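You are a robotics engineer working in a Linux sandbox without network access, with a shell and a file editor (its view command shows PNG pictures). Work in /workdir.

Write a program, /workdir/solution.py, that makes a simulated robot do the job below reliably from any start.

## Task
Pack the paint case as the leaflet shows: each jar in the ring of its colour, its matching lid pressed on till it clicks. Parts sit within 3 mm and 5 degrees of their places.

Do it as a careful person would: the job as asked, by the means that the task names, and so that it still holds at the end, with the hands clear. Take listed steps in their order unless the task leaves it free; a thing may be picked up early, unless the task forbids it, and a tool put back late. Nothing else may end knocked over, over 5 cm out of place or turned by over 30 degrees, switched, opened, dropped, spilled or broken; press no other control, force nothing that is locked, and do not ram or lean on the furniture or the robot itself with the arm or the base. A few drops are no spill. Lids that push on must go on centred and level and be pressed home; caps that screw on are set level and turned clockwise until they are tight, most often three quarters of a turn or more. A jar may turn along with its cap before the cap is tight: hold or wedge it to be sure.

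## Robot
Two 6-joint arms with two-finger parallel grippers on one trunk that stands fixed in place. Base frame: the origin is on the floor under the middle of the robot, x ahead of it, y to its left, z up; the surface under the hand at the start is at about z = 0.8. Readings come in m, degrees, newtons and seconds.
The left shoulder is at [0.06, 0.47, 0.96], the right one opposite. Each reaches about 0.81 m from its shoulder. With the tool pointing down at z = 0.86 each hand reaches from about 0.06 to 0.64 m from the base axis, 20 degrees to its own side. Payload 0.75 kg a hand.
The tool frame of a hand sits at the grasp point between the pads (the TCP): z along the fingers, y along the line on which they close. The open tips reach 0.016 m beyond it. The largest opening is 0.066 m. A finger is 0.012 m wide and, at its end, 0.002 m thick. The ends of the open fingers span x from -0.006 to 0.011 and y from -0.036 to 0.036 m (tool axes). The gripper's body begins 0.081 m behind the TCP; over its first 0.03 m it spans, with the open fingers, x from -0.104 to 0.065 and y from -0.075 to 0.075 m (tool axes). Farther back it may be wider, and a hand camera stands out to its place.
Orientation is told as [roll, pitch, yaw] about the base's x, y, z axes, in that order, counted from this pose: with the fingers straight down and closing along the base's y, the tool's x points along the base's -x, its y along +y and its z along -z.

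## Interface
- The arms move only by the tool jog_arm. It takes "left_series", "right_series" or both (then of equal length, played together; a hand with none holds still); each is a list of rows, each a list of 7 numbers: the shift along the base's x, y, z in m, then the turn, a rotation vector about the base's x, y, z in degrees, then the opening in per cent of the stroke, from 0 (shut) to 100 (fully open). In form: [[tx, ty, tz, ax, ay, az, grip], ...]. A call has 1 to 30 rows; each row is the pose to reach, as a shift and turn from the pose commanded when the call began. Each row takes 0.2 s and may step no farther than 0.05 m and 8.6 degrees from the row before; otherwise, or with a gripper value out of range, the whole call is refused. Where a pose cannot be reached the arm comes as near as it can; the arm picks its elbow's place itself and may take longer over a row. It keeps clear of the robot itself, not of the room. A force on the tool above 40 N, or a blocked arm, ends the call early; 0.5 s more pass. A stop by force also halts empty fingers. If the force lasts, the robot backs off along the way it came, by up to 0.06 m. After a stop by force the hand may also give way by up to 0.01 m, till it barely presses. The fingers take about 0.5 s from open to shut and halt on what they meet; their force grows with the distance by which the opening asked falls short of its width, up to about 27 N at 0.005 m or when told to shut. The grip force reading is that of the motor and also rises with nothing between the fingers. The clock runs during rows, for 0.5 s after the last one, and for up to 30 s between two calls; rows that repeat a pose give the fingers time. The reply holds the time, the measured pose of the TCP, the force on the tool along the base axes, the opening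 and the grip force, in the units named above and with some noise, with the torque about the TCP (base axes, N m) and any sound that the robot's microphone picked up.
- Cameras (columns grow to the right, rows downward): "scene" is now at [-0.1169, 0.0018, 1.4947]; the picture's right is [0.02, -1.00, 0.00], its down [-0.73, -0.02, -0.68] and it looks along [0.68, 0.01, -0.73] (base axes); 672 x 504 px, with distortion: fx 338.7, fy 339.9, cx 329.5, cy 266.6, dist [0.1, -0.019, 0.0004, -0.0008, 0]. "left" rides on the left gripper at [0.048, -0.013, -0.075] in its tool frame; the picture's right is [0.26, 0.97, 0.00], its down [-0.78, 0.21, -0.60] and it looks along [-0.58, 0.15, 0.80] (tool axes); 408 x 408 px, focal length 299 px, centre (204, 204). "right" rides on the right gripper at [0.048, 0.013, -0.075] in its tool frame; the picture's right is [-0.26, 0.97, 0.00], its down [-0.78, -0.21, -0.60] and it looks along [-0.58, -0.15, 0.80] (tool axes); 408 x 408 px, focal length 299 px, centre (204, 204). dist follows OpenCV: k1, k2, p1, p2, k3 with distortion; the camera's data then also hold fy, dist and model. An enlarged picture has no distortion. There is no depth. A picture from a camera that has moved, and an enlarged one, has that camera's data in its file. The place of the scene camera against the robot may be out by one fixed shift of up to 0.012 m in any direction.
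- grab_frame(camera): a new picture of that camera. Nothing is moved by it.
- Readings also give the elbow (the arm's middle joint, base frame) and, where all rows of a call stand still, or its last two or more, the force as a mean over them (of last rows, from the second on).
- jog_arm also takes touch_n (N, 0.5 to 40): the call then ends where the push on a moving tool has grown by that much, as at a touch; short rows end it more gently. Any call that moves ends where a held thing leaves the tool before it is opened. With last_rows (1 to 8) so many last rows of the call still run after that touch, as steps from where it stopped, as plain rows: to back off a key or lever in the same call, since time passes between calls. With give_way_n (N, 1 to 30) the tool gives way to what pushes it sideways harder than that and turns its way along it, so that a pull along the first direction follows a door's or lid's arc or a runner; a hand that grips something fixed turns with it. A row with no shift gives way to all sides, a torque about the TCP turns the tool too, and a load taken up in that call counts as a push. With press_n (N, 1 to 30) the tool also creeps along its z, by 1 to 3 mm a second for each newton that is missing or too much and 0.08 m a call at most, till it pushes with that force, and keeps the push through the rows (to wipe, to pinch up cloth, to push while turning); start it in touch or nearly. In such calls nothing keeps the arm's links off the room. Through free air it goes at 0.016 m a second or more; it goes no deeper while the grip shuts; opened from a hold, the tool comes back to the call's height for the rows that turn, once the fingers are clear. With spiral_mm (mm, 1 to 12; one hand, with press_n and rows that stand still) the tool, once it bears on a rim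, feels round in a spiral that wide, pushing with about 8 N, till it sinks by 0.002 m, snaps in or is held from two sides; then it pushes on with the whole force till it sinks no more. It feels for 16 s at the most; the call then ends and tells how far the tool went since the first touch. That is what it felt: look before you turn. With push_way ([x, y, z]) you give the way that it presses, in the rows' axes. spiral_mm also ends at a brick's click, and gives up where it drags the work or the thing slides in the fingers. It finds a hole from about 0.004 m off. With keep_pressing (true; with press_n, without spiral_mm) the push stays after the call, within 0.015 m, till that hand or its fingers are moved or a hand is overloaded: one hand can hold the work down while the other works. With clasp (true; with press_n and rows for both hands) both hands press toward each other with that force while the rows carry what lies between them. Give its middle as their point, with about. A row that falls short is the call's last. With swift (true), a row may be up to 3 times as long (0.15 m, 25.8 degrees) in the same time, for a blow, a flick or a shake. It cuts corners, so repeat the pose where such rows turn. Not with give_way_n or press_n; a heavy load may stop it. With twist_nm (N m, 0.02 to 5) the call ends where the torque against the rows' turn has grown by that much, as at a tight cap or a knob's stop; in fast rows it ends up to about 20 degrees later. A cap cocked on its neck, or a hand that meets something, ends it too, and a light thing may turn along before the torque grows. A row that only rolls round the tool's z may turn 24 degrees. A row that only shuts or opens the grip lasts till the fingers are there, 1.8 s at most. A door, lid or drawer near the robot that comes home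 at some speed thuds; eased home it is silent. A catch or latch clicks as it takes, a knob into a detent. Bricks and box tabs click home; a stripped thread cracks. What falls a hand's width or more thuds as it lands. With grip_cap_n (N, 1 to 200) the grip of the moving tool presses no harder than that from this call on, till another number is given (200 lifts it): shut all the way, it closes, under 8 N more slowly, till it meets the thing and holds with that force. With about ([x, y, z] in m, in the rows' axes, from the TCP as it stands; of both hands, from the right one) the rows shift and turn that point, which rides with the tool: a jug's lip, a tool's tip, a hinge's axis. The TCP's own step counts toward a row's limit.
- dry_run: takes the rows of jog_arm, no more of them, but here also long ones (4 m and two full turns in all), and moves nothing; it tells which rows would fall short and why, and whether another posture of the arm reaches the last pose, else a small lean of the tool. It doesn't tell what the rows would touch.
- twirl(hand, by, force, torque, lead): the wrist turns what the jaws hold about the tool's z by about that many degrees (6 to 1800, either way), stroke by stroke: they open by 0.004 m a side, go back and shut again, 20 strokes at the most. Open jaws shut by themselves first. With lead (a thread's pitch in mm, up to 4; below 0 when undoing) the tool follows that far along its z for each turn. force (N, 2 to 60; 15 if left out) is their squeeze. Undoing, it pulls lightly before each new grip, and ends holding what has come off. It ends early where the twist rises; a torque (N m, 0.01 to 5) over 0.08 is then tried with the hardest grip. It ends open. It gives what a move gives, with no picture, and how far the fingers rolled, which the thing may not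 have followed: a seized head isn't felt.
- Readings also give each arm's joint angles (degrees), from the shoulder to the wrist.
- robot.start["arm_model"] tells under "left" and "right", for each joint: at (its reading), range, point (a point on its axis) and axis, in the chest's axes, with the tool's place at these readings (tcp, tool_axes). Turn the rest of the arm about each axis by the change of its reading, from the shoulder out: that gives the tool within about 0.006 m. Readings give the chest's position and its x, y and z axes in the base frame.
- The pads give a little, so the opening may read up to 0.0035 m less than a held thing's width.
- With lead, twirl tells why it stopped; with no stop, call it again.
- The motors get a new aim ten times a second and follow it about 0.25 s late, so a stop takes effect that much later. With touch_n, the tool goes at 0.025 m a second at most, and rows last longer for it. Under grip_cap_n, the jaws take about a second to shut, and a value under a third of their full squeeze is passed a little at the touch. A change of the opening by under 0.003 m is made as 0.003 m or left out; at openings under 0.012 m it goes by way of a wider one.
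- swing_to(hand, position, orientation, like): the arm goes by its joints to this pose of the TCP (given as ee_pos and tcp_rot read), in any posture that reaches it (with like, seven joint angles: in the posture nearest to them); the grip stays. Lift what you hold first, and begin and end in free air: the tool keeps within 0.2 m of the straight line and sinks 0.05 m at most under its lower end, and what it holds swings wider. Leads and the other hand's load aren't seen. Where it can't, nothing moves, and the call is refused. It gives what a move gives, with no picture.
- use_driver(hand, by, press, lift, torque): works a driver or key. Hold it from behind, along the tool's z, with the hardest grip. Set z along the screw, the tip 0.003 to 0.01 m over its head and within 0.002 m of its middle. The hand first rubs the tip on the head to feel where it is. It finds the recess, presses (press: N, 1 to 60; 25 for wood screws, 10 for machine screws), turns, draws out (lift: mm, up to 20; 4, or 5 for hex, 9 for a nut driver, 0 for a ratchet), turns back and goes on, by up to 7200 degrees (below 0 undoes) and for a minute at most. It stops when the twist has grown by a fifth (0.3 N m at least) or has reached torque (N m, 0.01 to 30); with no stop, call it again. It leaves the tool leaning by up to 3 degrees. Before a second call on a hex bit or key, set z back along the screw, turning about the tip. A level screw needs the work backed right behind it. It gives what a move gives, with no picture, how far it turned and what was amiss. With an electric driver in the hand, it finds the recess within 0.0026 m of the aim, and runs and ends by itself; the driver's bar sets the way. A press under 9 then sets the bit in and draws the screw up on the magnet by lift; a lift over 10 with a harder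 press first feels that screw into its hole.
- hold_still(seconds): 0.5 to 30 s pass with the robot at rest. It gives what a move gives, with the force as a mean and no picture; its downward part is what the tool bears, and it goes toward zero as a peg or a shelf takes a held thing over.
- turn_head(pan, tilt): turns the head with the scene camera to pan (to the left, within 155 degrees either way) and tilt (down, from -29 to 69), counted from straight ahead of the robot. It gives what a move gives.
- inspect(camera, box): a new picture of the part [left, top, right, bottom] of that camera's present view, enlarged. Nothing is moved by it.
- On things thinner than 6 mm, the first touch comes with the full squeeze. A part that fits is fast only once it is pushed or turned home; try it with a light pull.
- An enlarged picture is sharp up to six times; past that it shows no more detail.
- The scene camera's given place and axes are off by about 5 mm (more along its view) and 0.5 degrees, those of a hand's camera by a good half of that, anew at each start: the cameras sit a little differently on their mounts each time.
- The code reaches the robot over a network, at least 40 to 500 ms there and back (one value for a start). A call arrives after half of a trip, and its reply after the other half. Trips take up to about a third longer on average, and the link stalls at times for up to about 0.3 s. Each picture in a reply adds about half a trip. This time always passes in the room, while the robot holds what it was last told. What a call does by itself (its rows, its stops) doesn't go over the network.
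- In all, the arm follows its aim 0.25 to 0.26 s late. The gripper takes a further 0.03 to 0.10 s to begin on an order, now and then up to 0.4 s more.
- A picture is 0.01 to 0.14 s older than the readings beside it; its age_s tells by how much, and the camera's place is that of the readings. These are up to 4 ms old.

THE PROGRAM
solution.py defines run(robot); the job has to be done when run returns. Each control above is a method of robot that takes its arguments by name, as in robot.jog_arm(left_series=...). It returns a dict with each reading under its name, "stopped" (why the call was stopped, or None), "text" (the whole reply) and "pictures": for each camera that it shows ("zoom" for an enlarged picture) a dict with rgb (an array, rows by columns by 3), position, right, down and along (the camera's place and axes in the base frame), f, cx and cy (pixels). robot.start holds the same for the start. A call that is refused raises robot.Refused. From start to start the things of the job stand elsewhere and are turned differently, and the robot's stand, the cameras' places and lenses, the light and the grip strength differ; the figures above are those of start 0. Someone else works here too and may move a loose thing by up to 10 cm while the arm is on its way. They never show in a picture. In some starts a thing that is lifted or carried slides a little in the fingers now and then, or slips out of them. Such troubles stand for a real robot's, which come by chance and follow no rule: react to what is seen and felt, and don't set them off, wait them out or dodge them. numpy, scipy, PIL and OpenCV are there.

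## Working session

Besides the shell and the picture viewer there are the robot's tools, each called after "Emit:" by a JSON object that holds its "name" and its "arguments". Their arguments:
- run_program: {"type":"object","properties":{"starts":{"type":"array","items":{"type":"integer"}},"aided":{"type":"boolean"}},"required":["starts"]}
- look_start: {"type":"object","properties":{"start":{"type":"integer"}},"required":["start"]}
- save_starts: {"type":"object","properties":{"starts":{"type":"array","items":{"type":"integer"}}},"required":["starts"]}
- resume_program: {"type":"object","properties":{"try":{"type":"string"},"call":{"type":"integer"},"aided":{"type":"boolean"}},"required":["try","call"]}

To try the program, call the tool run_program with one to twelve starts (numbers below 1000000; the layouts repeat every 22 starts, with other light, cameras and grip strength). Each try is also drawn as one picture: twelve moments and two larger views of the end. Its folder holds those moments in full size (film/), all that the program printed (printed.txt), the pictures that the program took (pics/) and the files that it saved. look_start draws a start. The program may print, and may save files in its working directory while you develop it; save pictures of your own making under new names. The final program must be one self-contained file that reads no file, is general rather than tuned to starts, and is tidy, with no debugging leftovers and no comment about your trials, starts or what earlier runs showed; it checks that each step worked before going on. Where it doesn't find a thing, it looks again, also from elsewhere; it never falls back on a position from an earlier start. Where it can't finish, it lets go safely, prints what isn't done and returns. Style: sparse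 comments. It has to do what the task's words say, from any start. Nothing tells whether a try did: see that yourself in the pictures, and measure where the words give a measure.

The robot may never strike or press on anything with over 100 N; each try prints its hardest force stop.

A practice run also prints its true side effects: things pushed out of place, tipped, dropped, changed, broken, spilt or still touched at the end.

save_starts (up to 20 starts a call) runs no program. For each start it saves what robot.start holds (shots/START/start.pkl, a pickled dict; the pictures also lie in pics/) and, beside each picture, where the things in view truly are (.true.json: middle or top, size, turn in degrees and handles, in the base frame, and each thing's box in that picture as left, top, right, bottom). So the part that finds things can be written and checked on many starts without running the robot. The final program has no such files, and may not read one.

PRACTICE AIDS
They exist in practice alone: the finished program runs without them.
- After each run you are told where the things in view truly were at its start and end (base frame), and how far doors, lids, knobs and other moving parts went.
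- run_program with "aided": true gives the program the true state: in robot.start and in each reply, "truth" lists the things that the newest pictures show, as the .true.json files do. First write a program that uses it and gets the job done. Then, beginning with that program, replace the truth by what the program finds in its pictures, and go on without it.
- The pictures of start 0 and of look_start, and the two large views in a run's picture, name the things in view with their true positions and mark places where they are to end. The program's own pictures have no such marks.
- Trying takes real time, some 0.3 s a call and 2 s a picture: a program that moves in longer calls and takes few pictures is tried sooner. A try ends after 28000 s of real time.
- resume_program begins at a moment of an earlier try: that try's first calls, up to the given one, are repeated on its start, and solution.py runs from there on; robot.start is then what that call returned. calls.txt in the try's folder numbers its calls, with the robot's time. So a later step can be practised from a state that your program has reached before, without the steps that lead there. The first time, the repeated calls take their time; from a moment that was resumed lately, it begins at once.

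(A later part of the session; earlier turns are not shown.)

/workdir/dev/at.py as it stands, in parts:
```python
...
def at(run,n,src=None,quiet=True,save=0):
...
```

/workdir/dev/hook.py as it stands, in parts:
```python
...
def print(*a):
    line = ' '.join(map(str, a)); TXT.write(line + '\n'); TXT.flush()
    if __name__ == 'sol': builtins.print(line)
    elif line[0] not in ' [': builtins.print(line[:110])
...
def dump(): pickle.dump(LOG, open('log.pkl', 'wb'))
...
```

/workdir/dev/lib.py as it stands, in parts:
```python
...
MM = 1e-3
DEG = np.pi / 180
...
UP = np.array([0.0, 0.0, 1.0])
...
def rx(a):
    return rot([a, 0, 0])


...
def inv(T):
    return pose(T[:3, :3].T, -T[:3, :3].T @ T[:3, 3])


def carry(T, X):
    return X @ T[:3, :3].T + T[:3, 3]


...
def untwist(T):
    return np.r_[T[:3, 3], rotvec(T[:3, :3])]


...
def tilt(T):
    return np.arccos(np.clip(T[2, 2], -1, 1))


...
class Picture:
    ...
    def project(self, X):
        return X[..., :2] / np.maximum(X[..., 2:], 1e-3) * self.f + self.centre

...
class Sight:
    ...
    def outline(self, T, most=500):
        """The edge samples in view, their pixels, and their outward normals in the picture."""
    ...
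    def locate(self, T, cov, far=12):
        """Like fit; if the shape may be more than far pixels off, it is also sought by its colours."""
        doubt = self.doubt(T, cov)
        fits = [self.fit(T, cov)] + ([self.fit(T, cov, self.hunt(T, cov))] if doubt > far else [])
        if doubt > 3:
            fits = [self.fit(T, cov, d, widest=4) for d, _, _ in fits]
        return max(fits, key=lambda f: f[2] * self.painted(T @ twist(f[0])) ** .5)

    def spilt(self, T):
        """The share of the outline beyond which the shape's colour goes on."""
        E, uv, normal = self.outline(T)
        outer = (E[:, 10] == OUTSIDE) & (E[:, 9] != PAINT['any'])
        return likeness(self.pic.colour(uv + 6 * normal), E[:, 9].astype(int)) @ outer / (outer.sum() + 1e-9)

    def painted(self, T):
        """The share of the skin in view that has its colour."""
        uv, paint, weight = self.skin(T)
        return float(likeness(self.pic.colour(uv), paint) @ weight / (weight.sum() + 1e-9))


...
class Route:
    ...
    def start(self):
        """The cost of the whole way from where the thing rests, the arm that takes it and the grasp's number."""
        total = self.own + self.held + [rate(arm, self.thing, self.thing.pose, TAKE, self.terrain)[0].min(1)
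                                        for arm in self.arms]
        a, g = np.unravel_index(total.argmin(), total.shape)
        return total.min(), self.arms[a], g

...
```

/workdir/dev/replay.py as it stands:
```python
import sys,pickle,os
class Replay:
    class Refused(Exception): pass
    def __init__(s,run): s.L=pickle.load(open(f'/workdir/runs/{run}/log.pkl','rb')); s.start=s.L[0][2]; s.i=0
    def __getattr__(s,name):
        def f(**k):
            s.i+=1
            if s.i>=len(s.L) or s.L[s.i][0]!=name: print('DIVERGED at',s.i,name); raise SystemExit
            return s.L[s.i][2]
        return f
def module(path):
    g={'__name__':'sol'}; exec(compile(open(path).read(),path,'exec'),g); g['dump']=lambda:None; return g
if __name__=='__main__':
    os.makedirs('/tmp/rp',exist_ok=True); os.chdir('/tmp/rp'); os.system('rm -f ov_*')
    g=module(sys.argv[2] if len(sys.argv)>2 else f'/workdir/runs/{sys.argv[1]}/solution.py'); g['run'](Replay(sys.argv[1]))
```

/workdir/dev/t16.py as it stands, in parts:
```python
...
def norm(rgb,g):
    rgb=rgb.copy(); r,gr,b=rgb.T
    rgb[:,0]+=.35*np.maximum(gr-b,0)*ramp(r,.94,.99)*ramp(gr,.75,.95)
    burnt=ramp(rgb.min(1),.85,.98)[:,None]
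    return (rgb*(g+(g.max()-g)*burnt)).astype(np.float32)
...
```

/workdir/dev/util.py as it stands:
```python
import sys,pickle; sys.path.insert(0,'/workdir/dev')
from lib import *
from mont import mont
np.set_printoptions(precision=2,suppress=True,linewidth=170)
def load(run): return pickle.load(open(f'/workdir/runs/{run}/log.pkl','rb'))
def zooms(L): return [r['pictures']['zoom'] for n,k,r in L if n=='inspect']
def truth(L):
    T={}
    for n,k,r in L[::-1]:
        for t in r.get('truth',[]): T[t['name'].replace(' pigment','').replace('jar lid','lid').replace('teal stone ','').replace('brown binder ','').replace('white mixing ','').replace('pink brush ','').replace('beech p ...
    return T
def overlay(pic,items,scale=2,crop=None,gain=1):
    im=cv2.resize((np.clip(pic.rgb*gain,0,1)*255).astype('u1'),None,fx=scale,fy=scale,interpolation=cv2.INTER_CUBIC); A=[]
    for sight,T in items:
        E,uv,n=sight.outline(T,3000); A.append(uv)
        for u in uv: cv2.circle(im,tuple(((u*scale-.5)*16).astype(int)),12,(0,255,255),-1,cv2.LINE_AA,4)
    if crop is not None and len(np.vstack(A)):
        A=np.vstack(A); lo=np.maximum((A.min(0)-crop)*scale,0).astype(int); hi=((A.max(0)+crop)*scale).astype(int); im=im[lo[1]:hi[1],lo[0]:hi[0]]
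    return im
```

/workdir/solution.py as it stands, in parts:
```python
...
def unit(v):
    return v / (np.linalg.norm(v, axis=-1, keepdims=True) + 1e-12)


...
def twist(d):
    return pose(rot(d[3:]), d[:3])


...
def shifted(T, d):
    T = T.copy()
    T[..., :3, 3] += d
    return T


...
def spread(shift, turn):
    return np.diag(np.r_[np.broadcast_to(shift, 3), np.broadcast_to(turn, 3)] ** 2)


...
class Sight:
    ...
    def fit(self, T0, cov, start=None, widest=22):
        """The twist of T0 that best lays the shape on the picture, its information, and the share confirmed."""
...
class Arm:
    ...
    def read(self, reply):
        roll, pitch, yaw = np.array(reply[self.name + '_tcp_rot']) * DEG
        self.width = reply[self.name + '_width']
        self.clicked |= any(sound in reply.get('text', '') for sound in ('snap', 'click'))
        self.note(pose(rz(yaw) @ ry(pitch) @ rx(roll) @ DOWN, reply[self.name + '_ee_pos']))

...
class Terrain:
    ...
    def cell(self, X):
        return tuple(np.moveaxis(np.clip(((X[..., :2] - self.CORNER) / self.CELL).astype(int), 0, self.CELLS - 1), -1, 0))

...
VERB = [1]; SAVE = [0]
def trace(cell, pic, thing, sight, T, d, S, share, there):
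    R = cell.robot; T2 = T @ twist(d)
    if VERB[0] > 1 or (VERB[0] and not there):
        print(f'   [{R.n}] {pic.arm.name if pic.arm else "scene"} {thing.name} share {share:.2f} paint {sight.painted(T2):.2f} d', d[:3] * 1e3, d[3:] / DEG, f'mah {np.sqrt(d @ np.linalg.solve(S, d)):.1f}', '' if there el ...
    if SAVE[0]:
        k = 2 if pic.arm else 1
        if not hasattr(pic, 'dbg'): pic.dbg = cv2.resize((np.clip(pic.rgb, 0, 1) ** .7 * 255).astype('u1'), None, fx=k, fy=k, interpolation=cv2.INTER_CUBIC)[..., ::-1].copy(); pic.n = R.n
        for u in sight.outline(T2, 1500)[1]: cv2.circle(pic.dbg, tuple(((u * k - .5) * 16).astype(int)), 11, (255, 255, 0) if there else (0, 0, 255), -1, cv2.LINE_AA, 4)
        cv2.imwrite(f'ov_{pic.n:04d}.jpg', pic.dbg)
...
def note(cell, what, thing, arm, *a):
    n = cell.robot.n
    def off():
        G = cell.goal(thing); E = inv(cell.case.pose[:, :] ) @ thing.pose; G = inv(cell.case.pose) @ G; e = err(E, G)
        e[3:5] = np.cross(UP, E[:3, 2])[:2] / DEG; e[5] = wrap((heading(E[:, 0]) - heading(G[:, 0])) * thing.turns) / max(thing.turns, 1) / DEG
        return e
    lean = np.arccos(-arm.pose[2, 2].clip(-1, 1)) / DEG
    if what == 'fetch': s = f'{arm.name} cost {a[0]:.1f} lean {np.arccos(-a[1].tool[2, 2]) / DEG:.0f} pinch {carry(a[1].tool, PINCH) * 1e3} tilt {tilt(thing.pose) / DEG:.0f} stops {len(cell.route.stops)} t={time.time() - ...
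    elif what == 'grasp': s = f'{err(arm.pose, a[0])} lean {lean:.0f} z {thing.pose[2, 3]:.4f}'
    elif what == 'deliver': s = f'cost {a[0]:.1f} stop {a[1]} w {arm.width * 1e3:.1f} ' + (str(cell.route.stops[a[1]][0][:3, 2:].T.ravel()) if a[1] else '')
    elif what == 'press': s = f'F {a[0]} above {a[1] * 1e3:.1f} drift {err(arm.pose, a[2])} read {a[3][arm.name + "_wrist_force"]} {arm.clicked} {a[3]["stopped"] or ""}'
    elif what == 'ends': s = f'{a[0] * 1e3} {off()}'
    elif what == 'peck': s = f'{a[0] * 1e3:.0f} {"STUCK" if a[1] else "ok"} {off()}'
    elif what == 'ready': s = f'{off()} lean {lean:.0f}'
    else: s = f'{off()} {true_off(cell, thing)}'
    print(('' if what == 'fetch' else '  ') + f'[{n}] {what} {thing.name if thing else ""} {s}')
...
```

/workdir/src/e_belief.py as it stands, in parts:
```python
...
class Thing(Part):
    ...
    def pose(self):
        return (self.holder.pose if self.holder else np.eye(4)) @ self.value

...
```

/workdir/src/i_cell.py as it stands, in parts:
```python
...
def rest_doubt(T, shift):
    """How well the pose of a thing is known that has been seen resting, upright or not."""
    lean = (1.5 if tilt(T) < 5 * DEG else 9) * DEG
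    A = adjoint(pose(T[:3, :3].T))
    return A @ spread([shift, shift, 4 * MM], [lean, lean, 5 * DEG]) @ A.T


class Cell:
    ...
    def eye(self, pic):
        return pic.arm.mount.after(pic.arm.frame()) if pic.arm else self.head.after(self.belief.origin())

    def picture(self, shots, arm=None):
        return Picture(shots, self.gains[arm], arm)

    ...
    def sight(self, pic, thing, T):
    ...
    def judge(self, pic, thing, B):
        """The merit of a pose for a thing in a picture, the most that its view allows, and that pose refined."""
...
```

View /tmp/m.jpg

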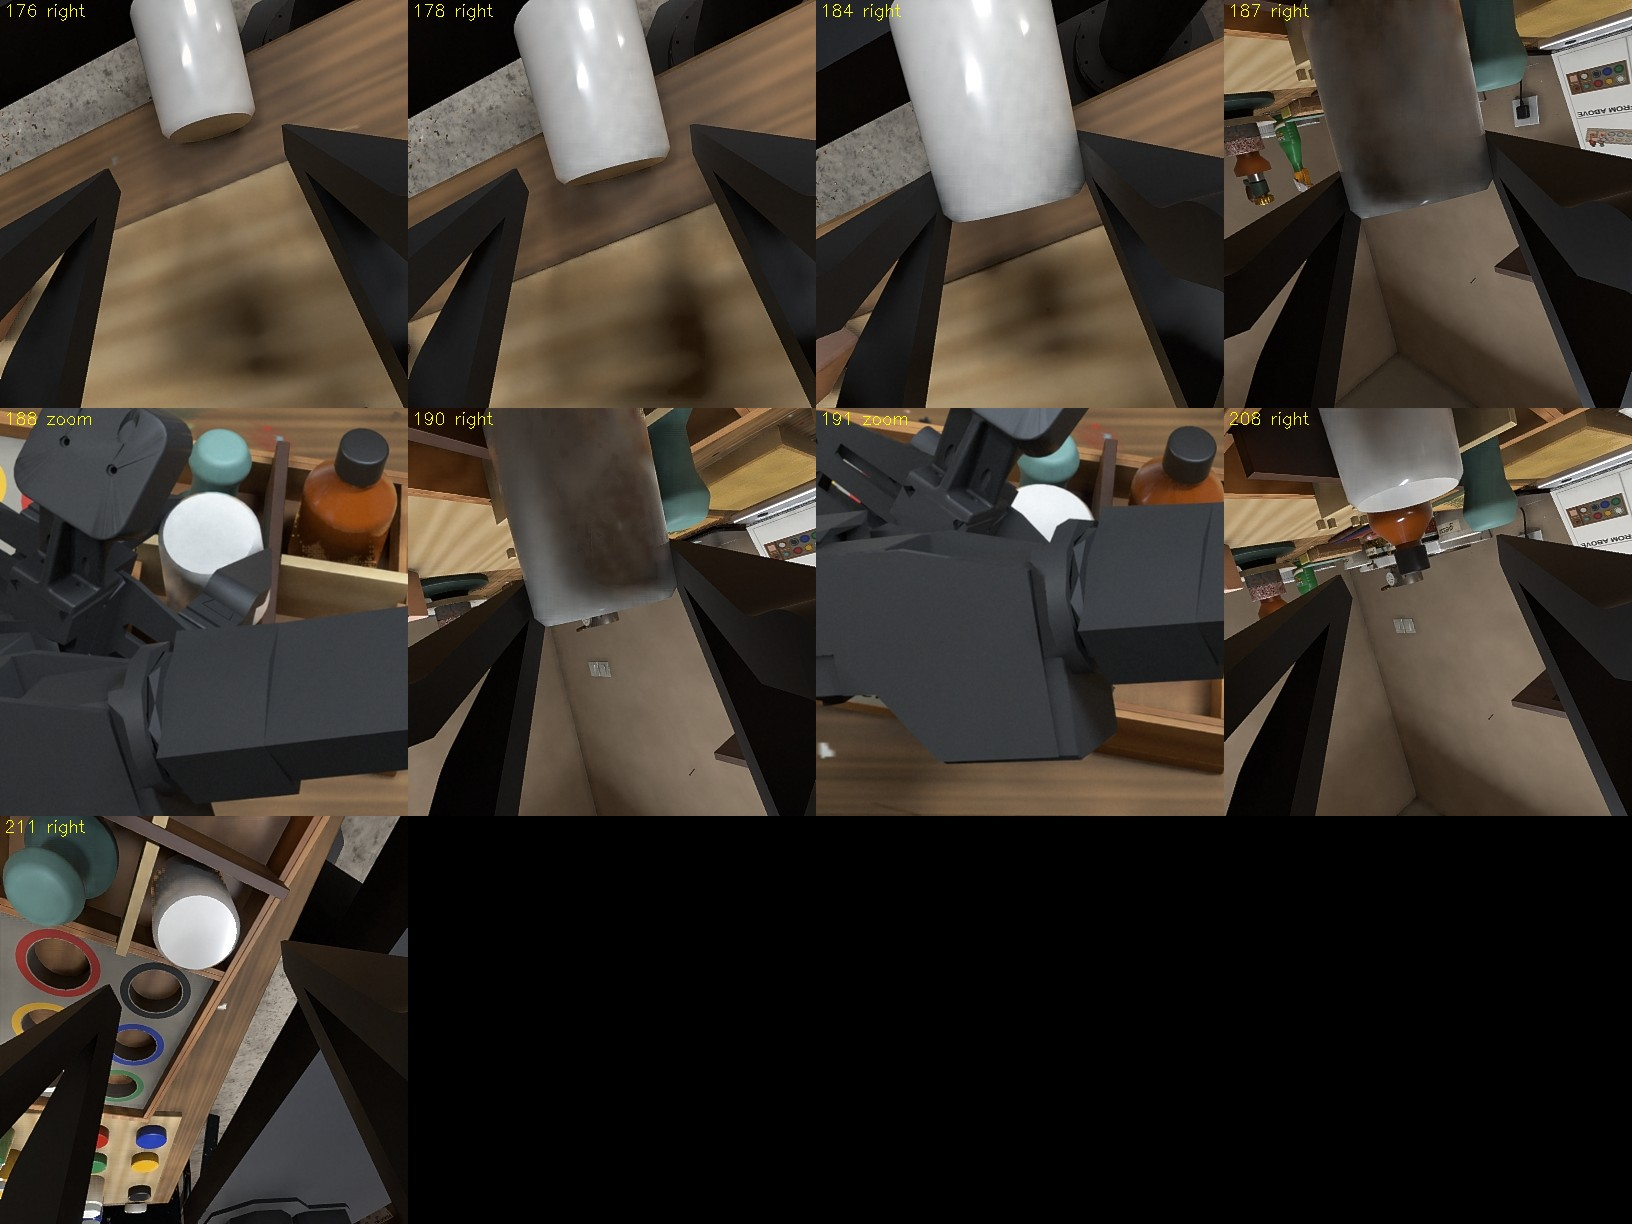

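```bash
cd /workdir/dev && cat at.py td.py; cat > t20.py <<'E'
from at import *
g,P=at('021_start2',24)
globals().update(g)
cup=P.things['cup']; 
import pickle
L=pickle.load(open('../runs/021_start2/log.pkl','rb'))
print([ (n,L[n][0]) for n in range(20,28)])
arm=P.arms[1]; pic=P.picture([L[24][2]['pictures']['right']],arm)
print(cup.known,cup.hints and [(round(tilt(B)/DEG),B[:3,3]) for B in cup.hints])
flip=pose(None,cup.shape.middle)@pose(rx(np.pi))@pose(None,-cup.shape.middle)
for B in cup.hints[:2]+[cup.pose]:
  for X in (B,B@flip):
    m,most,Y=P.judge(pic,cup,X); m2,most2,Z=P.judge(P.map,cup,Y); print(round(m,2),round(most,2),round(tilt(Y)/DEG),Y[:3,3],'|',round(m2,2),round(most2,2),round(tilt(Z)/DEG))
cv2.imwrite('/tmp/m.jpg',(np.clip(P.map.rgb,0,1)[...,::-1]*255)[::2,::2])
E
python3 t20.py 2>&1 | tail -12
```

```text
"""replay a run with its own program up to call N and give the packer:  g,P=at(run,N)"""
import sys,os,pickle
from replay import Replay,module
class Stop(BaseException): pass
def at(run,n,src=None,quiet=True,save=0):
    os.makedirs('/tmp/rp',exist_ok=True); os.chdir('/tmp/rp')
    g=module(src or f'/workdir/runs/{run}/solution.py'); g['SAVE'][0]=save
    if quiet: g['print']=lambda *a:None
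    R=Replay(run); box={}
    class Cut(Replay):
        def __init__(s): s.__dict__.update(R.__dict__)
        def __getattr__(s,name):
            f=Replay.__getattr__(s,name)
            def h(**k):
                if s.i>=n: raise Stop
                return f(**k)
            return h
    init=g['Packer'].__init__
    def new(s,robot): box['P']=s; init(s,robot)
    g['Packer'].__init__=new
    try: g['run'](Cut())
    except Stop: pass
    return g,box['P']
"""offline detector test: td.py RUN...   (uses the first panorama of a run; caches it)"""
import sys,time,lib,os
from util import *
class Fake:
    def __init__(s,L): s.start=L[0][2]
def ts(cell,thing,found,pic): thing.found=sorted([(round(float(m),2),round(tilt(B)/DEG),tuple((B[:2,3]*1e3).round().astype(int).tolist())) for m,B in found],reverse=True)
lib.trace=lambda *a:None; lib.trace_search=ts
def head(run):
    f=f'/workdir/dev/pan/{run}.pkl'
    if not os.path.exists(f):
        os.makedirs('/workdir/dev/pan',exist_ok=True); L=load(run); k=[i for i,l in enumerate(L) if l[0]=='inspect'][7]; pickle.dump(L[:k+1],open(f,'wb'))
    return pickle.load(open(f,'rb'))
def setup(run):
    L=head(run); TR=truth(L); cell=Cell(Fake(L)); Z=zooms(L)
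    for n,k,r in L[:4]:
        for a in cell.arms:
            if n!='grab_frame': a.read(r)
    cell.overview=L[4][2]['pictures']['scene']; cell.head.value=camera_pose(cell.overview); pic=cell.picture(Z[:8]); cell.find_case(pic); pic=cell.balance(pic)
    return cell,pic,TR
def test(run,verbose=0):
    cell,pic,TR=setup(run); t=time.time(); cell.take_stock(pic)
    off=cell.case.pose[:3,3]-[*TR['case']['centre'][:2],.8]; out=[]
    for n,th in cell.things.items():
        if n=='case': continue
        f=getattr(th,'found',[]); other=[x for x in f if np.hypot(*(np.array(x[2])-f[0][2]))>25][:1]
        if not th.known: out.append(f'MISSING {n} {f[:3]}'); continue
        bad=th.grips and bool(f[0][0]<.5 or (other and other[0][0]>f[0][0]-.12)); s=''
        if n in TR:
            e=(carry(th.pose,th.shape.middle)-off-TR[n]['centre'])*1e3; s=f'{e.round()} tilt {tilt(th.pose)/DEG:.0f}/{TR[n]["tilt"]}'
            if np.linalg.norm(e)>16 or abs(tilt(th.pose)/DEG-TR[n]['tilt'])>6: bad=True; s='WRONG '+s
        if bad or verbose: out.append(f'{n} {s} {f[0]} {other}')
    print(run+f' {time.time()-t:.0f}s',*out,sep='\n   ',flush=True)
    im=overlay(pic,[(Sight(pic,t.shape,UP),inv(cell.head.value)@t.pose) for t in cell.known()],1,20); cv2.imwrite(f'/tmp/d_{run.split("start")[1]}.jpg',im[...,::-1])
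    return cell,pic
if __name__=='__main__':
    for r in sys.argv[1:]: test(r if '_' in r else '009_start'+r)
Traceback (most recent call last):
  File "/workdir/dev/t20.py", line 6, in <module>
    L=pickle.load(open('../runs/021_start2/log.pkl','rb'))
                  ~~~~^^^^^^^^^^^^^^^^^^^^^^^^^^^^^^^^^^^
FileNotFoundError: [Errno 2] No such file or directory: '../runs/021_start2/log.pkl'
```

```bash
cd /workdir/dev && sed -i "s#'../runs/#'/workdir/runs/#" t20.py && python3 t20.py 2>&1 | tail -12
```

```text
[ WARN:0@54.006] global loadsave.cpp:1063 imwrite_ Unsupported depth image for selected encoder is fallbacked to CV_8U.
```

```bash
cd /workdir/dev && sed -i "s#^globals().update(g)#globals().update({k:v for k,v in g.items() if k not in ('print','__name__')})#" t20.py && python3 t20.py 2>&1 | tail -12
```

```text
[ WARN:0@52.154] global loadsave.cpp:1063 imwrite_ Unsupported depth image for selected encoder is fallbacked to CV_8U.
[(20, 'jog_arm'), (21, 'grab_frame'), (22, 'jog_arm'), (23, 'jog_arm'), (24, 'grab_frame'), (25, 'jog_arm'), (26, 'jog_arm'), (27, 'grab_frame')]
True [(93, array([ 0.21, -0.32,  0.83])), (92, array([ 0.21, -0.32,  0.83])), (59, array([ 0.22, -0.32,  0.82])), (20, array([ 0.37, -0.72,  0.81])), (84, array([ 0.36, -0.71,  0.83]))]
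0.73 1.0 99 [ 0.21 -0.32  0.82] | 0.65 1.0 95
0.65 1.0 90 [ 0.27 -0.33  0.82] | 0.81 1.0 90
0.73 1.0 99 [ 0.21 -0.32  0.83] | 0.64 1.0 95
0.66 1.0 90 [ 0.27 -0.33  0.82] | 0.81 1.0 90
0.74 1.0 98 [ 0.21 -0.32  0.82] | 0.64 1.0 95
0.66 1.0 90 [ 0.27 -0.33  0.82] | 0.81 1.0 90
```

```bash
cd /workdir/dev && cat >> t20.py <<'E'
ims=[]
for p in (pic,P.map):
  for X in (cup.pose,cup.pose@flip):
    m,most,Y=P.judge(p,cup,X); T=inv(P.eye(p)[0])@Y; s=P.sight(p,cup,T)
    d,_,share=s.locate(T,rest_doubt(Y,2*MM),np.inf); print(share,s.painted(T),s.spilt(T))
    c=p.project(carry(T,cup.shape.middle)); r=.045*p.f/T[2,3]; k=200/r
    M=np.array([[k,0,200-k*(c[0]-.5)],[0,k,200-k*(c[1]-.5)]]); im=cv2.warpAffine((np.clip(p.rgb,0,1)[...,::-1]*255).astype('u1'),M,(400,400),flags=cv2.INTER_CUBIC)
    for u in s.outline(T,900)[1]: cv2.circle(im,tuple(((u-c)*k+200).astype(int)),1,(0,0,255),-1)
    ims.append(im)
cv2.imwrite('/tmp/m.jpg',np.hstack(ims))
E
python3 t20.py 2>&1 | tail -4
```

```text
0.8852903847527068 0.8340543609253034 0.17314752197127106
0.7568220134392017 0.914176992639465 0.1777252935582662
0.7327188067975238 0.9281799819465684 0.14985192870973868
0.8667139463771594 0.9856182900438949 0.10679918680367112
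```

View /tmp/m.jpg

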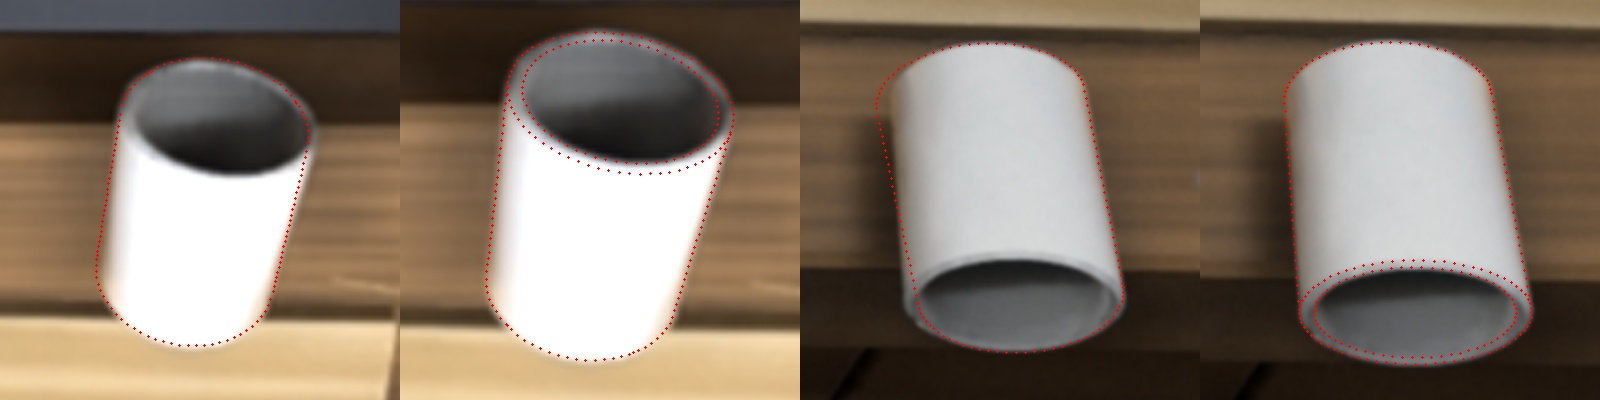

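```bash
cd /workdir/dev && cat > t21.py <<'E'
import sys
from at import *
import replay,builtins
run,lo,hi=sys.argv[1],int(sys.argv[2]),int(sys.argv[3])
os.makedirs('/tmp/rp',exist_ok=True); os.system('rm -f /tmp/rp/*.jpg')
src=open(f'/workdir/runs/{run}/solution.py').read()
src=src.replace("    R = cell.robot; T2 = T @ twist(d)\n",f"    R = cell.robot; T2 = T @ twist(d)\n    if R.n<{lo}: return\n    VERB[0]=2; SAVE[0]=1\n    if thing.holder is cell.case: print('      in case', (thing.value[:3,3]*1e3), round(tilt(thing.value)/DEG,1))\n")
src=src.replace("    n = cell.robot.n\n",f"    n = cell.robot.n\n    if n<{lo}: return\n")
open('/tmp/s21.py','w').write(src)
g,P=at(run,hi,'/tmp/s21.py',quiet=False)
E
timeout 570 python3 t21.py 021_start4 698 745 2>&1 | cut -c1-175 | tail -75
```

```text
  search l white lid [(0.83, 13, (444, 399)), (0.82, 42, (449, 400)), (0.82, 42, (449, 400))]
  search r dark divider [(0.72, 1, (626, -365)), (0.72, 1, (625, -366)), (0.61, 26, (646, -368))]
the soap is caught on the way down
the left arm was stopped: stopped in row 4 (left hand): the held thing left the tool; the commanded pose is now the measured one
  search s white jar [(0.62, 1, (543, 328)), (0.61, 1, (545, 329)), (0.61, 1, (545, 329))]
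  search l white jar [(0.6, 0, (544, 328)), (0.6, 0, (544, 328)), (0.6, 0, (544, 328))]
   [700] left red lid share 0.79 paint 0.88 d [0.92 0.07 0.09] [ 0.04 -0.62  0.  ] mah 0.6  
  [700] deliver red lid cost 2.0 stop 0 w 36.3 
   [702] left case share 0.79 paint 0.55 d [ 0.18 -0.41  0.03] [-0.04 -0.22 -0.08] mah 1.1  
      in case [-4.35 31.83  9.68] 0.1
   [702] left red jar share 0.41 paint 0.36 d [ 0.13 -0.15  0.  ] [0.07 0.08 0.01] mah 0.8  
   [702] left red lid share 0.76 paint 0.86 d [ 0.05 -0.15 -0.13] [ 0.07 -0.38  0.  ] mah 1.1  
   [703] scene case share 0.86 paint 0.92 d [-0.05  0.04  0.02] [-0.    0.    0.05] mah 0.6  
   [705] left case share 0.83 paint 0.44 d [-0.18 -0.1  -0.82] [ 0.04 -0.01  0.09] mah 2.7  
      in case [-4.29 31.82  9.69] 0.0
   [705] left red jar share 0.44 paint 0.29 d [ 0.13 -0.07 -0.2 ] [-0.   -0.04  0.01] mah 0.8  
   [705] left red lid share 0.76 paint 0.87 d [-0.05 -0.07  0.04] [ 0.05 -0.08  0.  ] mah 0.5  
   [706] scene case share 0.86 paint 0.92 d [0.05 0.05 0.03] [-0.    0.    0.01] mah 0.5  
  [707] ready red lid [ 0.36 -1.01 10.78 -0.06  0.15  0.  ] lean 47
  [708] peck red lid 9 STUCK [ 1.29 -0.4   8.41  0.18 -0.05  0.  ]
  [711] ready red lid [-0.06  0.7  12.83  0.22  0.35  0.  ] lean 47
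  [712] peck red lid 9 STUCK [-0.1   0.57  8.16  0.28 -0.39  0.  ]
   [715] left case share 0.76 paint 0.51 d [ 0.12  0.18 -0.5 ] [-0.01 -0.06 -0.07] mah 1.2  
      in case [-4.42 31.76  9.65] 0.1
   [715] left red jar share 0.30 paint 0.28 d [-0.02  0.17 -0.25] [-0.09  0.11 -0.01] mah 1.3  
   [715] left red lid share 0.62 paint 0.86 d [0.07 0.01 0.01] [-0.19 -0.57  0.  ] mah 0.9  
   [716] scene case share 0.86 paint 0.93 d [ 0.03 -0.01  0.03] [ 0.  0. -0.] mah 0.3  
  [717] ready red lid [ 0.52 -1.25 16.7   0.34 -0.26  0.  ] lean 47
  [719] peck red lid 9 STUCK [-0.39  0.55  8.63  0.1  -0.31  0.  ]
  [722] ready red lid [-1.1  -0.43  9.29 -0.21  0.29  0.  ] lean 46
  [723] peck red lid 9 STUCK [ 0.3   0.66  8.56  0.27 -0.1   0.  ]
   [726] left case share 0.77 paint 0.62 d [-0.26  0.07 -0.13] [ 0.04 -0.01 -0.13] mah 0.8  
      in case [-4.42 31.76  9.65] 0.1
   [726] left red jar share 0.29 paint 0.24 d [ 0.02 -0.06  0.01] [-0.05  0.14 -0.01] mah 0.8 LOST [ 4.42 11.16 27.11  0.3   0.62  0.91  0.09  0.13  0.22]
   [726] left red lid share 0.77 paint 0.87 d [ 0.37  0.09 -0.07] [-0.14 -0.27 -0.  ] mah 1.1  
   [727] scene case share 0.87 paint 0.91 d [0.   0.01 0.02] [-0.  0.  0.] mah 0.2  
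  [728] ready red lid [-1.46 -0.9  11.73 -0.14  0.23  0.  ] lean 46
  [729] peck red lid 9 STUCK [ 0.22  0.2  12.21  0.42 -0.36  0.  ]
  [732] ready red lid [-1.55 -0.36  9.06  0.17  0.06  0.  ] lean 46
  [733] peck red lid 9 STUCK [-0.9  -0.53  8.67  0.4  -0.01  0.  ]
   [736] left case share 0.80 paint 0.55 d [ 0.05 -0.43 -0.08] [-0.07 -0.09 -0.01] mah 1.0  
      in case [-4.42 31.76  9.65] 0.1
   [736] left red jar share 0.43 paint 0.26 d [-0.08 -0.03  0.06] [-0.02  0.08 -0.  ] mah 0.3 LOST [ 4.44 18.   41.05  0.17  0.47  0.87  0.1   0.17  0.28]
   [736] left red lid share 0.74 paint 0.89 d [-0.07 -0.05 -0.06] [-0.01 -0.19  0.  ] mah 0.6  
   [737] scene case share 0.86 paint 0.93 d [-0.01  0.02  0.03] [-0.    0.    0.01] mah 0.3  
  [738] ready red lid [ 0.79 -2.75 12.68  0.05 -0.22  0.  ] lean 46
  [739] peck red lid 9 STUCK [ 1.78 -0.44  8.77  0.22 -0.34  0.  ]
  [742] ready red lid [-1.51 -0.68  9.33  0.24  0.28  0.  ] lean 46
  [743] peck red lid 9 STUCK [-1.19 -1.17  8.8  -0.04  0.18  0.  ]
END calls 745 t=106 clock=1184
```

```bash
cd /tmp/rp && python3 -c "
import cv2,numpy as np
a=[cv2.imread(f'ov_{n:04d}.jpg') for n in (700,705,706)]
a[2]=cv2.resize(a[2],(int(816*a[2].shape[1]/a[2].shape[0]),816))[:,130:946]
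cv2.imwrite('/tmp/m.jpg',np.hstack(a)[:, :])"; cd /workdir; python3 - <<'E'
import pickle,numpy as np
L=pickle.load(open('runs/021_start4/log.pkl','rb'))
for n in (690,702,705,715,726,736,756,766,800,812,823,830,850):
    for m in range(n,n+4):
        T={t['name']:t for t in L[m][2].get('truth',[])}
        if T:
            print(m,[(k[:14],t['centre'],t['yaw'],t['tilt']) for k,t in T.items() if 'red' in k or 'case' in k]); break
E
```

```text
690 [('beech paint ca', [0.516, -0.08, 0.817], -90.0, 0), ('red pigment ja', [0.549, -0.076, 0.832], -71.0, 0), ('red jar lid', [0.531, 0.191, 0.814], -92.0, 0)]
702 [('beech paint ca', [0.516, -0.08, 0.817], -90.0, 0), ('red pigment ja', [0.549, -0.076, 0.832], -71.0, 0), ('red jar lid', [0.547, -0.072, 0.869], -92.0, 1)]
705 [('beech paint ca', [0.516, -0.08, 0.817], -90.0, 0), ('red pigment ja', [0.549, -0.076, 0.832], -71.0, 0), ('red jar lid', [0.549, -0.072, 0.868], -92.0, 1)]
715 [('beech paint ca', [0.516, -0.08, 0.817], -90.0, 0), ('red pigment ja', [0.549, -0.076, 0.832], -72.0, 0), ('red jar lid', [0.546, -0.072, 0.865], -92.0, 1)]
726 [('beech paint ca', [0.516, -0.08, 0.817], -90.0, 0), ('red pigment ja', [0.549, -0.076, 0.832], -72.0, 1), ('red jar lid', [0.545, -0.074, 0.862], -92.0, 1)]
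736 [('beech paint ca', [0.516, -0.08, 0.817], -90.0, 0), ('red pigment ja', [0.549, -0.076, 0.832], -72.0, 0), ('red jar lid', [0.546, -0.073, 0.871], -92.0, 1)]
756 [('beech paint ca', [0.516, -0.08, 0.817], -90.0, 0), ('red pigment ja', [0.549, -0.076, 0.832], -71.0, 0), ('red jar lid', [0.545, -0.074, 0.864], -92.0, 1)]
766 [('beech paint ca', [0.516, -0.08, 0.817], -90.0, 0), ('red pigment ja', [0.549, -0.076, 0.832], -70.0, 0), ('red jar lid', [0.549, -0.078, 0.929], -93.0, 1)]
800 [('beech paint ca', [0.516, -0.08, 0.817], -90.0, 0), ('red pigment ja', [0.548, -0.076, 0.832], -70.0, 0), ('red jar lid', [0.549, -0.074, 0.868], -93.0, 1)]
812 [('beech paint ca', [0.516, -0.08, 0.817], -90.0, 0), ('red pigment ja', [0.549, -0.076, 0.832], -70.0, 0), ('red jar lid', [0.551, -0.081, 0.871], -92.0, 2)]
823 [('beech paint ca', [0.516, -0.08, 0.817], -90.0, 0), ('red pigment ja', [0.548, -0.076, 0.832], -69.0, 0), ('red jar lid', [0.548, -0.076, 0.852], -93.0, 0)]
830 [('beech paint ca', [0.516, -0.08, 0.817], -90.0, 0), ('red pigment ja', [0.548, -0.076, 0.832], -69.0, 0), ('red jar lid', [0.548, -0.076, 0.852], -93.0, 0)]
850 [('beech paint ca', [0.516, -0.08, 0.817], -90.0, 0), ('red pigment ja', [0.548, -0.076, 0.832], -69.0, 0), ('red jar lid', [0.548, -0.076, 0.852], -93.0, 0)]
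```

View /tmp/m.jpg

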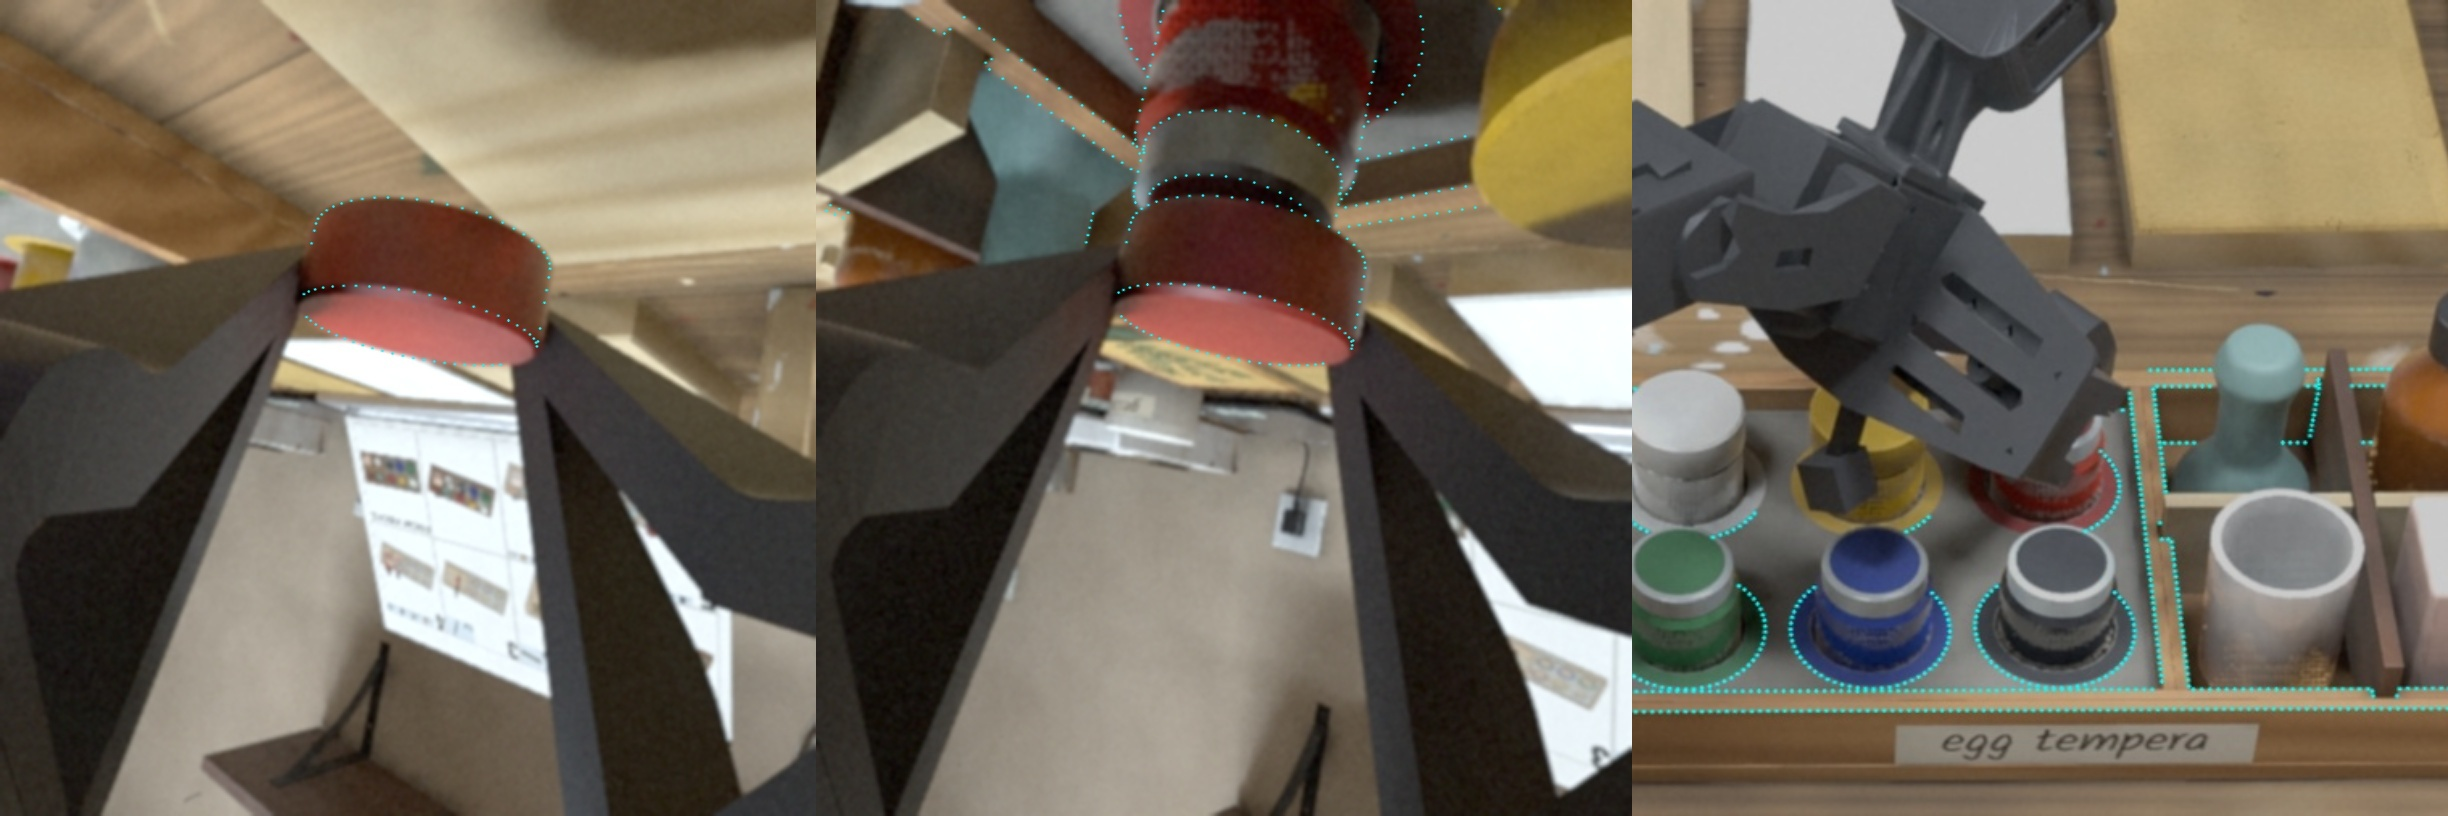

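```bash
cd /workdir/dev && cat > t22.py <<'E'
import sys
from at import *
run,lo,hi=sys.argv[1],int(sys.argv[2]),int(sys.argv[3])
src=open(f'/workdir/runs/{run}/solution.py').read()
src=src.replace("    R = cell.robot; T2 = T @ twist(d)\n",f"""    R = cell.robot; T2 = T @ twist(d)
    if R.n<{lo} or not pic.arm: return
    c=carry(T,thing.shape.middle if thing.grips else np.array([-4,32,24])*MM); v=unit(c); u=np.r_[T[:3,:3].T@v,0,0,0]
    out=[]
    for k in (-4,-2,0,2,4):
        T3=shifted(T2,v*k*MM); d3,i3,s3=sight.fit(T3,spread(.5*MM,.3*DEG)+np.outer(u,u)*(1.5*MM)**2)
        out.append(f'{{k+d3@u*1e3:5.1f}}/{{s3:.2f}}')
    print(R.n,thing.name,f'dist {{np.linalg.norm(c)*1e3:.0f}} prior sd {{np.sqrt(u@S@u)*1e3:.2f}} d {{d@u*1e3:.2f}}',*out); return
""")
src=src.replace("    n = cell.robot.n\n",f"    n = cell.robot.n\n    if n<{lo}: return\n")
open('/tmp/s21.py','w').write(src)
g,P=at(run,hi,'/tmp/s21.py',quiet=False)
E
timeout 570 python3 t22.py 021_start4 690 730 2>&1 | cut -c1-175 | tail -36
```

```text
  search r dark divider [(0.72, 1, (626, -365)), (0.72, 1, (625, -366)), (0.61, 26, (646, -368))]
the soap is caught on the way down
the left arm was stopped: stopped in row 4 (left hand): the held thing left the tool; the commanded pose is now the measured one
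  search s white jar [(0.62, 1, (543, 328)), (0.61, 1, (545, 329)), (0.61, 1, (545, 329))]
  search l white jar [(0.6, 0, (544, 328)), (0.6, 0, (544, 328)), (0.6, 0, (544, 328))]
[690] fetch red lid left cost 5.7 lean 48 pinch [0.  0.  9.5] tilt 0 stops 25 t=102 clock=1093
692 red lid dist 155 prior sd 2.37 d -1.99  -0.6/0.91  -0.3/0.92   0.0/0.92   0.3/0.93   0.6/0.93
692 green lid dist 118 prior sd 1.04 d 0.92  -0.4/0.73  -0.2/0.73   0.1/0.73   0.3/0.74   0.6/0.75
694 red lid dist 122 prior sd 1.43 d -0.62  -0.4/0.81  -0.3/0.81  -0.1/0.81   0.0/0.82   0.2/0.82
694 green lid dist 96 prior sd 0.82 d 0.47  -0.7/0.58  -0.1/0.59   0.5/0.58   1.1/0.57   1.7/0.57
  [697] grasp red lid [-0.13 -0.54  0.75 -0.09  0.36  0.15] lean 48 z 0.8050
700 red lid dist 97 prior sd 1.61 d 0.85  -0.2/0.79  -0.1/0.79   0.1/0.79   0.2/0.79   0.3/0.78
  [700] deliver red lid cost 2.0 stop 0 w 36.3 
702 case dist 120 prior sd 1.05 d -0.16  -0.5/0.77  -0.2/0.78   0.0/0.78   0.2/0.78   0.3/0.78
702 red jar dist 114 prior sd 0.82 d 0.07  -0.7/0.40  -0.2/0.41   0.0/0.41   0.3/0.42   0.6/0.43
702 red lid dist 97 prior sd 0.85 d 0.06  -0.4/0.78  -0.3/0.79  -0.1/0.78  -0.0/0.78   0.2/0.78
705 case dist 117 prior sd 0.48 d 0.35  -0.6/0.82  -0.2/0.83   0.4/0.83   0.6/0.83   0.7/0.82
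705 red jar dist 112 prior sd 0.61 d 0.20  -0.4/0.43  -0.1/0.44   0.1/0.44   0.3/0.43   0.4/0.43
705 red lid dist 97 prior sd 0.73 d -0.07  -0.4/0.75  -0.2/0.76  -0.1/0.76   0.0/0.76   0.1/0.76
  [707] ready red lid [ 0.36 -1.01 10.78 -0.06  0.15  0.  ] lean 47
  [708] peck red lid 9 STUCK [ 1.29 -0.4   8.41  0.18 -0.05  0.  ]
  [711] ready red lid [-0.06  0.7  12.83  0.22  0.35  0.  ] lean 47
  [712] peck red lid 9 STUCK [-0.1   0.57  8.16  0.28 -0.39  0.  ]
715 case dist 118 prior sd 0.53 d 0.47  -0.1/0.76   0.0/0.76   0.1/0.75   0.3/0.75   0.5/0.74
715 red jar dist 113 prior sd 0.55 d 0.17  -0.3/0.30   0.1/0.32   0.5/0.33   0.8/0.33   1.5/0.31
715 red lid dist 97 prior sd 0.68 d 0.06  -0.4/0.63  -0.1/0.61   0.1/0.63   0.2/0.63   0.3/0.63
  [717] ready red lid [ 0.52 -1.25 16.7   0.34 -0.26  0.  ] lean 47
  [719] peck red lid 9 STUCK [-0.39  0.55  8.63  0.1  -0.31  0.  ]
  [722] ready red lid [-1.1  -0.43  9.29 -0.21  0.29  0.  ] lean 46
  [723] peck red lid 9 STUCK [ 0.3   0.66  8.56  0.27 -0.1   0.  ]
726 case dist 116 prior sd 0.57 d -0.02  -0.3/0.75  -0.2/0.77  -0.0/0.77   0.1/0.77   0.2/0.77
726 red jar dist 111 prior sd 0.51 d -0.01  -0.5/0.29  -0.2/0.29   0.1/0.29   0.5/0.30   1.2/0.29
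726 red lid dist 97 prior sd 0.66 d 0.39  -0.2/0.78  -0.0/0.77   0.1/0.77   0.2/0.77   0.3/0.77
  [728] ready red lid [-1.46 -0.9  11.73 -0.14  0.23  0.  ] lean 46
  [729] peck red lid 9 STUCK [ 0.22  0.2  12.21  0.42 -0.36  0.  ]
END calls 730 t=107 clock=1160
```

```bash
cd /workdir; python3 - <<'E'
import pickle,glob,numpy as np
for s in range(0,40,3):
    S=pickle.load(open(f'shots/{s}/start.pkl','rb'))
    print(s,[(k,round(p['f'],1),p['cx'],p['cy'],p.get('dist'),p['rgb'].shape[0]) for k,p in S['pictures'].items() if k!='scene'])
L=pickle.load(open('runs/021_start4/log.pkl','rb'))
print({k:v for k,v in L[705][2]['pictures']['left'].items() if k!='rgb'})
for t in L[705][2]['truth']:
    if 'red' in t['name']: print(t)
E
```

```text
0 [('right', 299.0, 204.0, 204.0, None, 408), ('left', 299.0, 204.0, 204.0, None, 408)]
3 [('right', 299.0, 204.0, 204.0, None, 408), ('left', 299.0, 204.0, 204.0, None, 408)]
6 [('right', 299.0, 204.0, 204.0, None, 408), ('left', 299.0, 204.0, 204.0, None, 408)]
9 [('right', 299.0, 204.0, 204.0, None, 408), ('left', 299.0, 204.0, 204.0, None, 408)]
12 [('right', 299.0, 204.0, 204.0, None, 408), ('left', 299.0, 204.0, 204.0, None, 408)]
15 [('right', 299.0, 204.0, 204.0, None, 408), ('left', 299.0, 204.0, 204.0, None, 408)]
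18 [('right', 299.0, 204.0, 204.0, None, 408), ('left', 299.0, 204.0, 204.0, None, 408)]
21 [('right', 299.0, 204.0, 204.0, None, 408), ('left', 299.0, 204.0, 204.0, None, 408)]
24 [('right', 299.0, 204.0, 204.0, None, 408), ('left', 299.0, 204.0, 204.0, None, 408)]
27 [('right', 299.0, 204.0, 204.0, None, 408), ('left', 299.0, 204.0, 204.0, None, 408)]
30 [('right', 299.0, 204.0, 204.0, None, 408), ('left', 299.0, 204.0, 204.0, None, 408)]
33 [('right', 299.0, 204.0, 204.0, None, 408), ('left', 299.0, 204.0, 204.0, None, 408)]
36 [('right', 299.0, 204.0, 204.0, None, 408), ('left', 299.0, 204.0, 204.0, None, 408)]
39 [('right', 299.0, 204.0, 204.0, None, 408), ('left', 299.0, 204.0, 204.0, None, 408)]
{'position': array([ 0.4853, -0.0087,  0.8949]), 'right': array([ 0.6279,  0.7537, -0.1938]), 'down': array([0.2217, 0.0654, 0.9729]), 'along': array([ 0.746 , -0.6539, -0.1261]), 'f': 299.0, 'cx': 204.0, 'cy': 204.0, 'age_s': 0.019}
{'name': 'red pigment jar', 'centre': [0.549, -0.076, 0.832], 'size': [0.036, 0.036, 0.046], 'yaw': -71.0, 'tilt': 0, 'foot_top_z': [0.809, 0.855]}
{'name': 'red jar lid', 'centre': [0.549, -0.072, 0.868], 'size': [0.038, 0.038, 0.013], 'yaw': -92.0, 'tilt': 1, 'foot_top_z': [0.861, 0.875]}
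```

```bash
cd /workdir/dev && cat > t23.py <<'E'
import sys
from at import *
g,P=at('021_start4',705)
globals().update({k:v for k,v in g.items() if k not in ('print','__name__')})
L=pickle.load(open('/workdir/runs/021_start4/log.pkl','rb'))
arm=P.arms[0]; pic=P.picture([L[705][2]['pictures']['left']],arm); eye=P.eye(pic)[0]
lid,jar=P.things['red lid'],P.things['red jar']
print('eye',eye[:3,3],'lid',carry(lid.pose,lid.shape.middle),'jar',carry(jar.pose,jar.shape.middle),'case',P.case.pose[:3,3], 'mount',untwist(inv(arm.given_mount)@arm.mount.value)*[1e3,1e3,1e3,57,57,57],'errors',untwist(arm.errors.value)/DEG)
print('lid in tool',carry(lid.value,UP*.0095)*1e3)
pickle.dump((pic.shots,P.gains[arm],eye,lid.pose,jar.pose,P.case.pose,arm.pose,arm.width),open('/tmp/k.pkl','wb'))
k=5; raw=pic.shots[0]['rgb'][...,::-1]; im=cv2.resize(((raw/255.)**.6*255).astype('u1'),None,fx=k,fy=k,interpolation=cv2.INTER_CUBIC)
for t in (P.case,jar,lid):
    T=inv(eye)@t.pose
    for u in P.sight(pic,t,T).outline(T,1500)[1]: cv2.circle(im,tuple((u*k).astype(int)),2,(255,255,0),-1)
cv2.imwrite('/tmp/m.jpg',im[:1000,300:1900])
E
python3 t23.py 2>&1 | tail -5
```

```text
eye [ 0.49 -0.02  0.9 ] lid [ 0.56 -0.08  0.87] jar [ 0.56 -0.08  0.83] case [ 0.52 -0.09  0.8 ] mount [ 0.17  0.69 -0.14  0.07  0.15  0.14] errors [ 0.73 -0.39  0.07 -1.82 -0.17  1.9 ]
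lid in tool [ 4.41  0.08 11.13]
```

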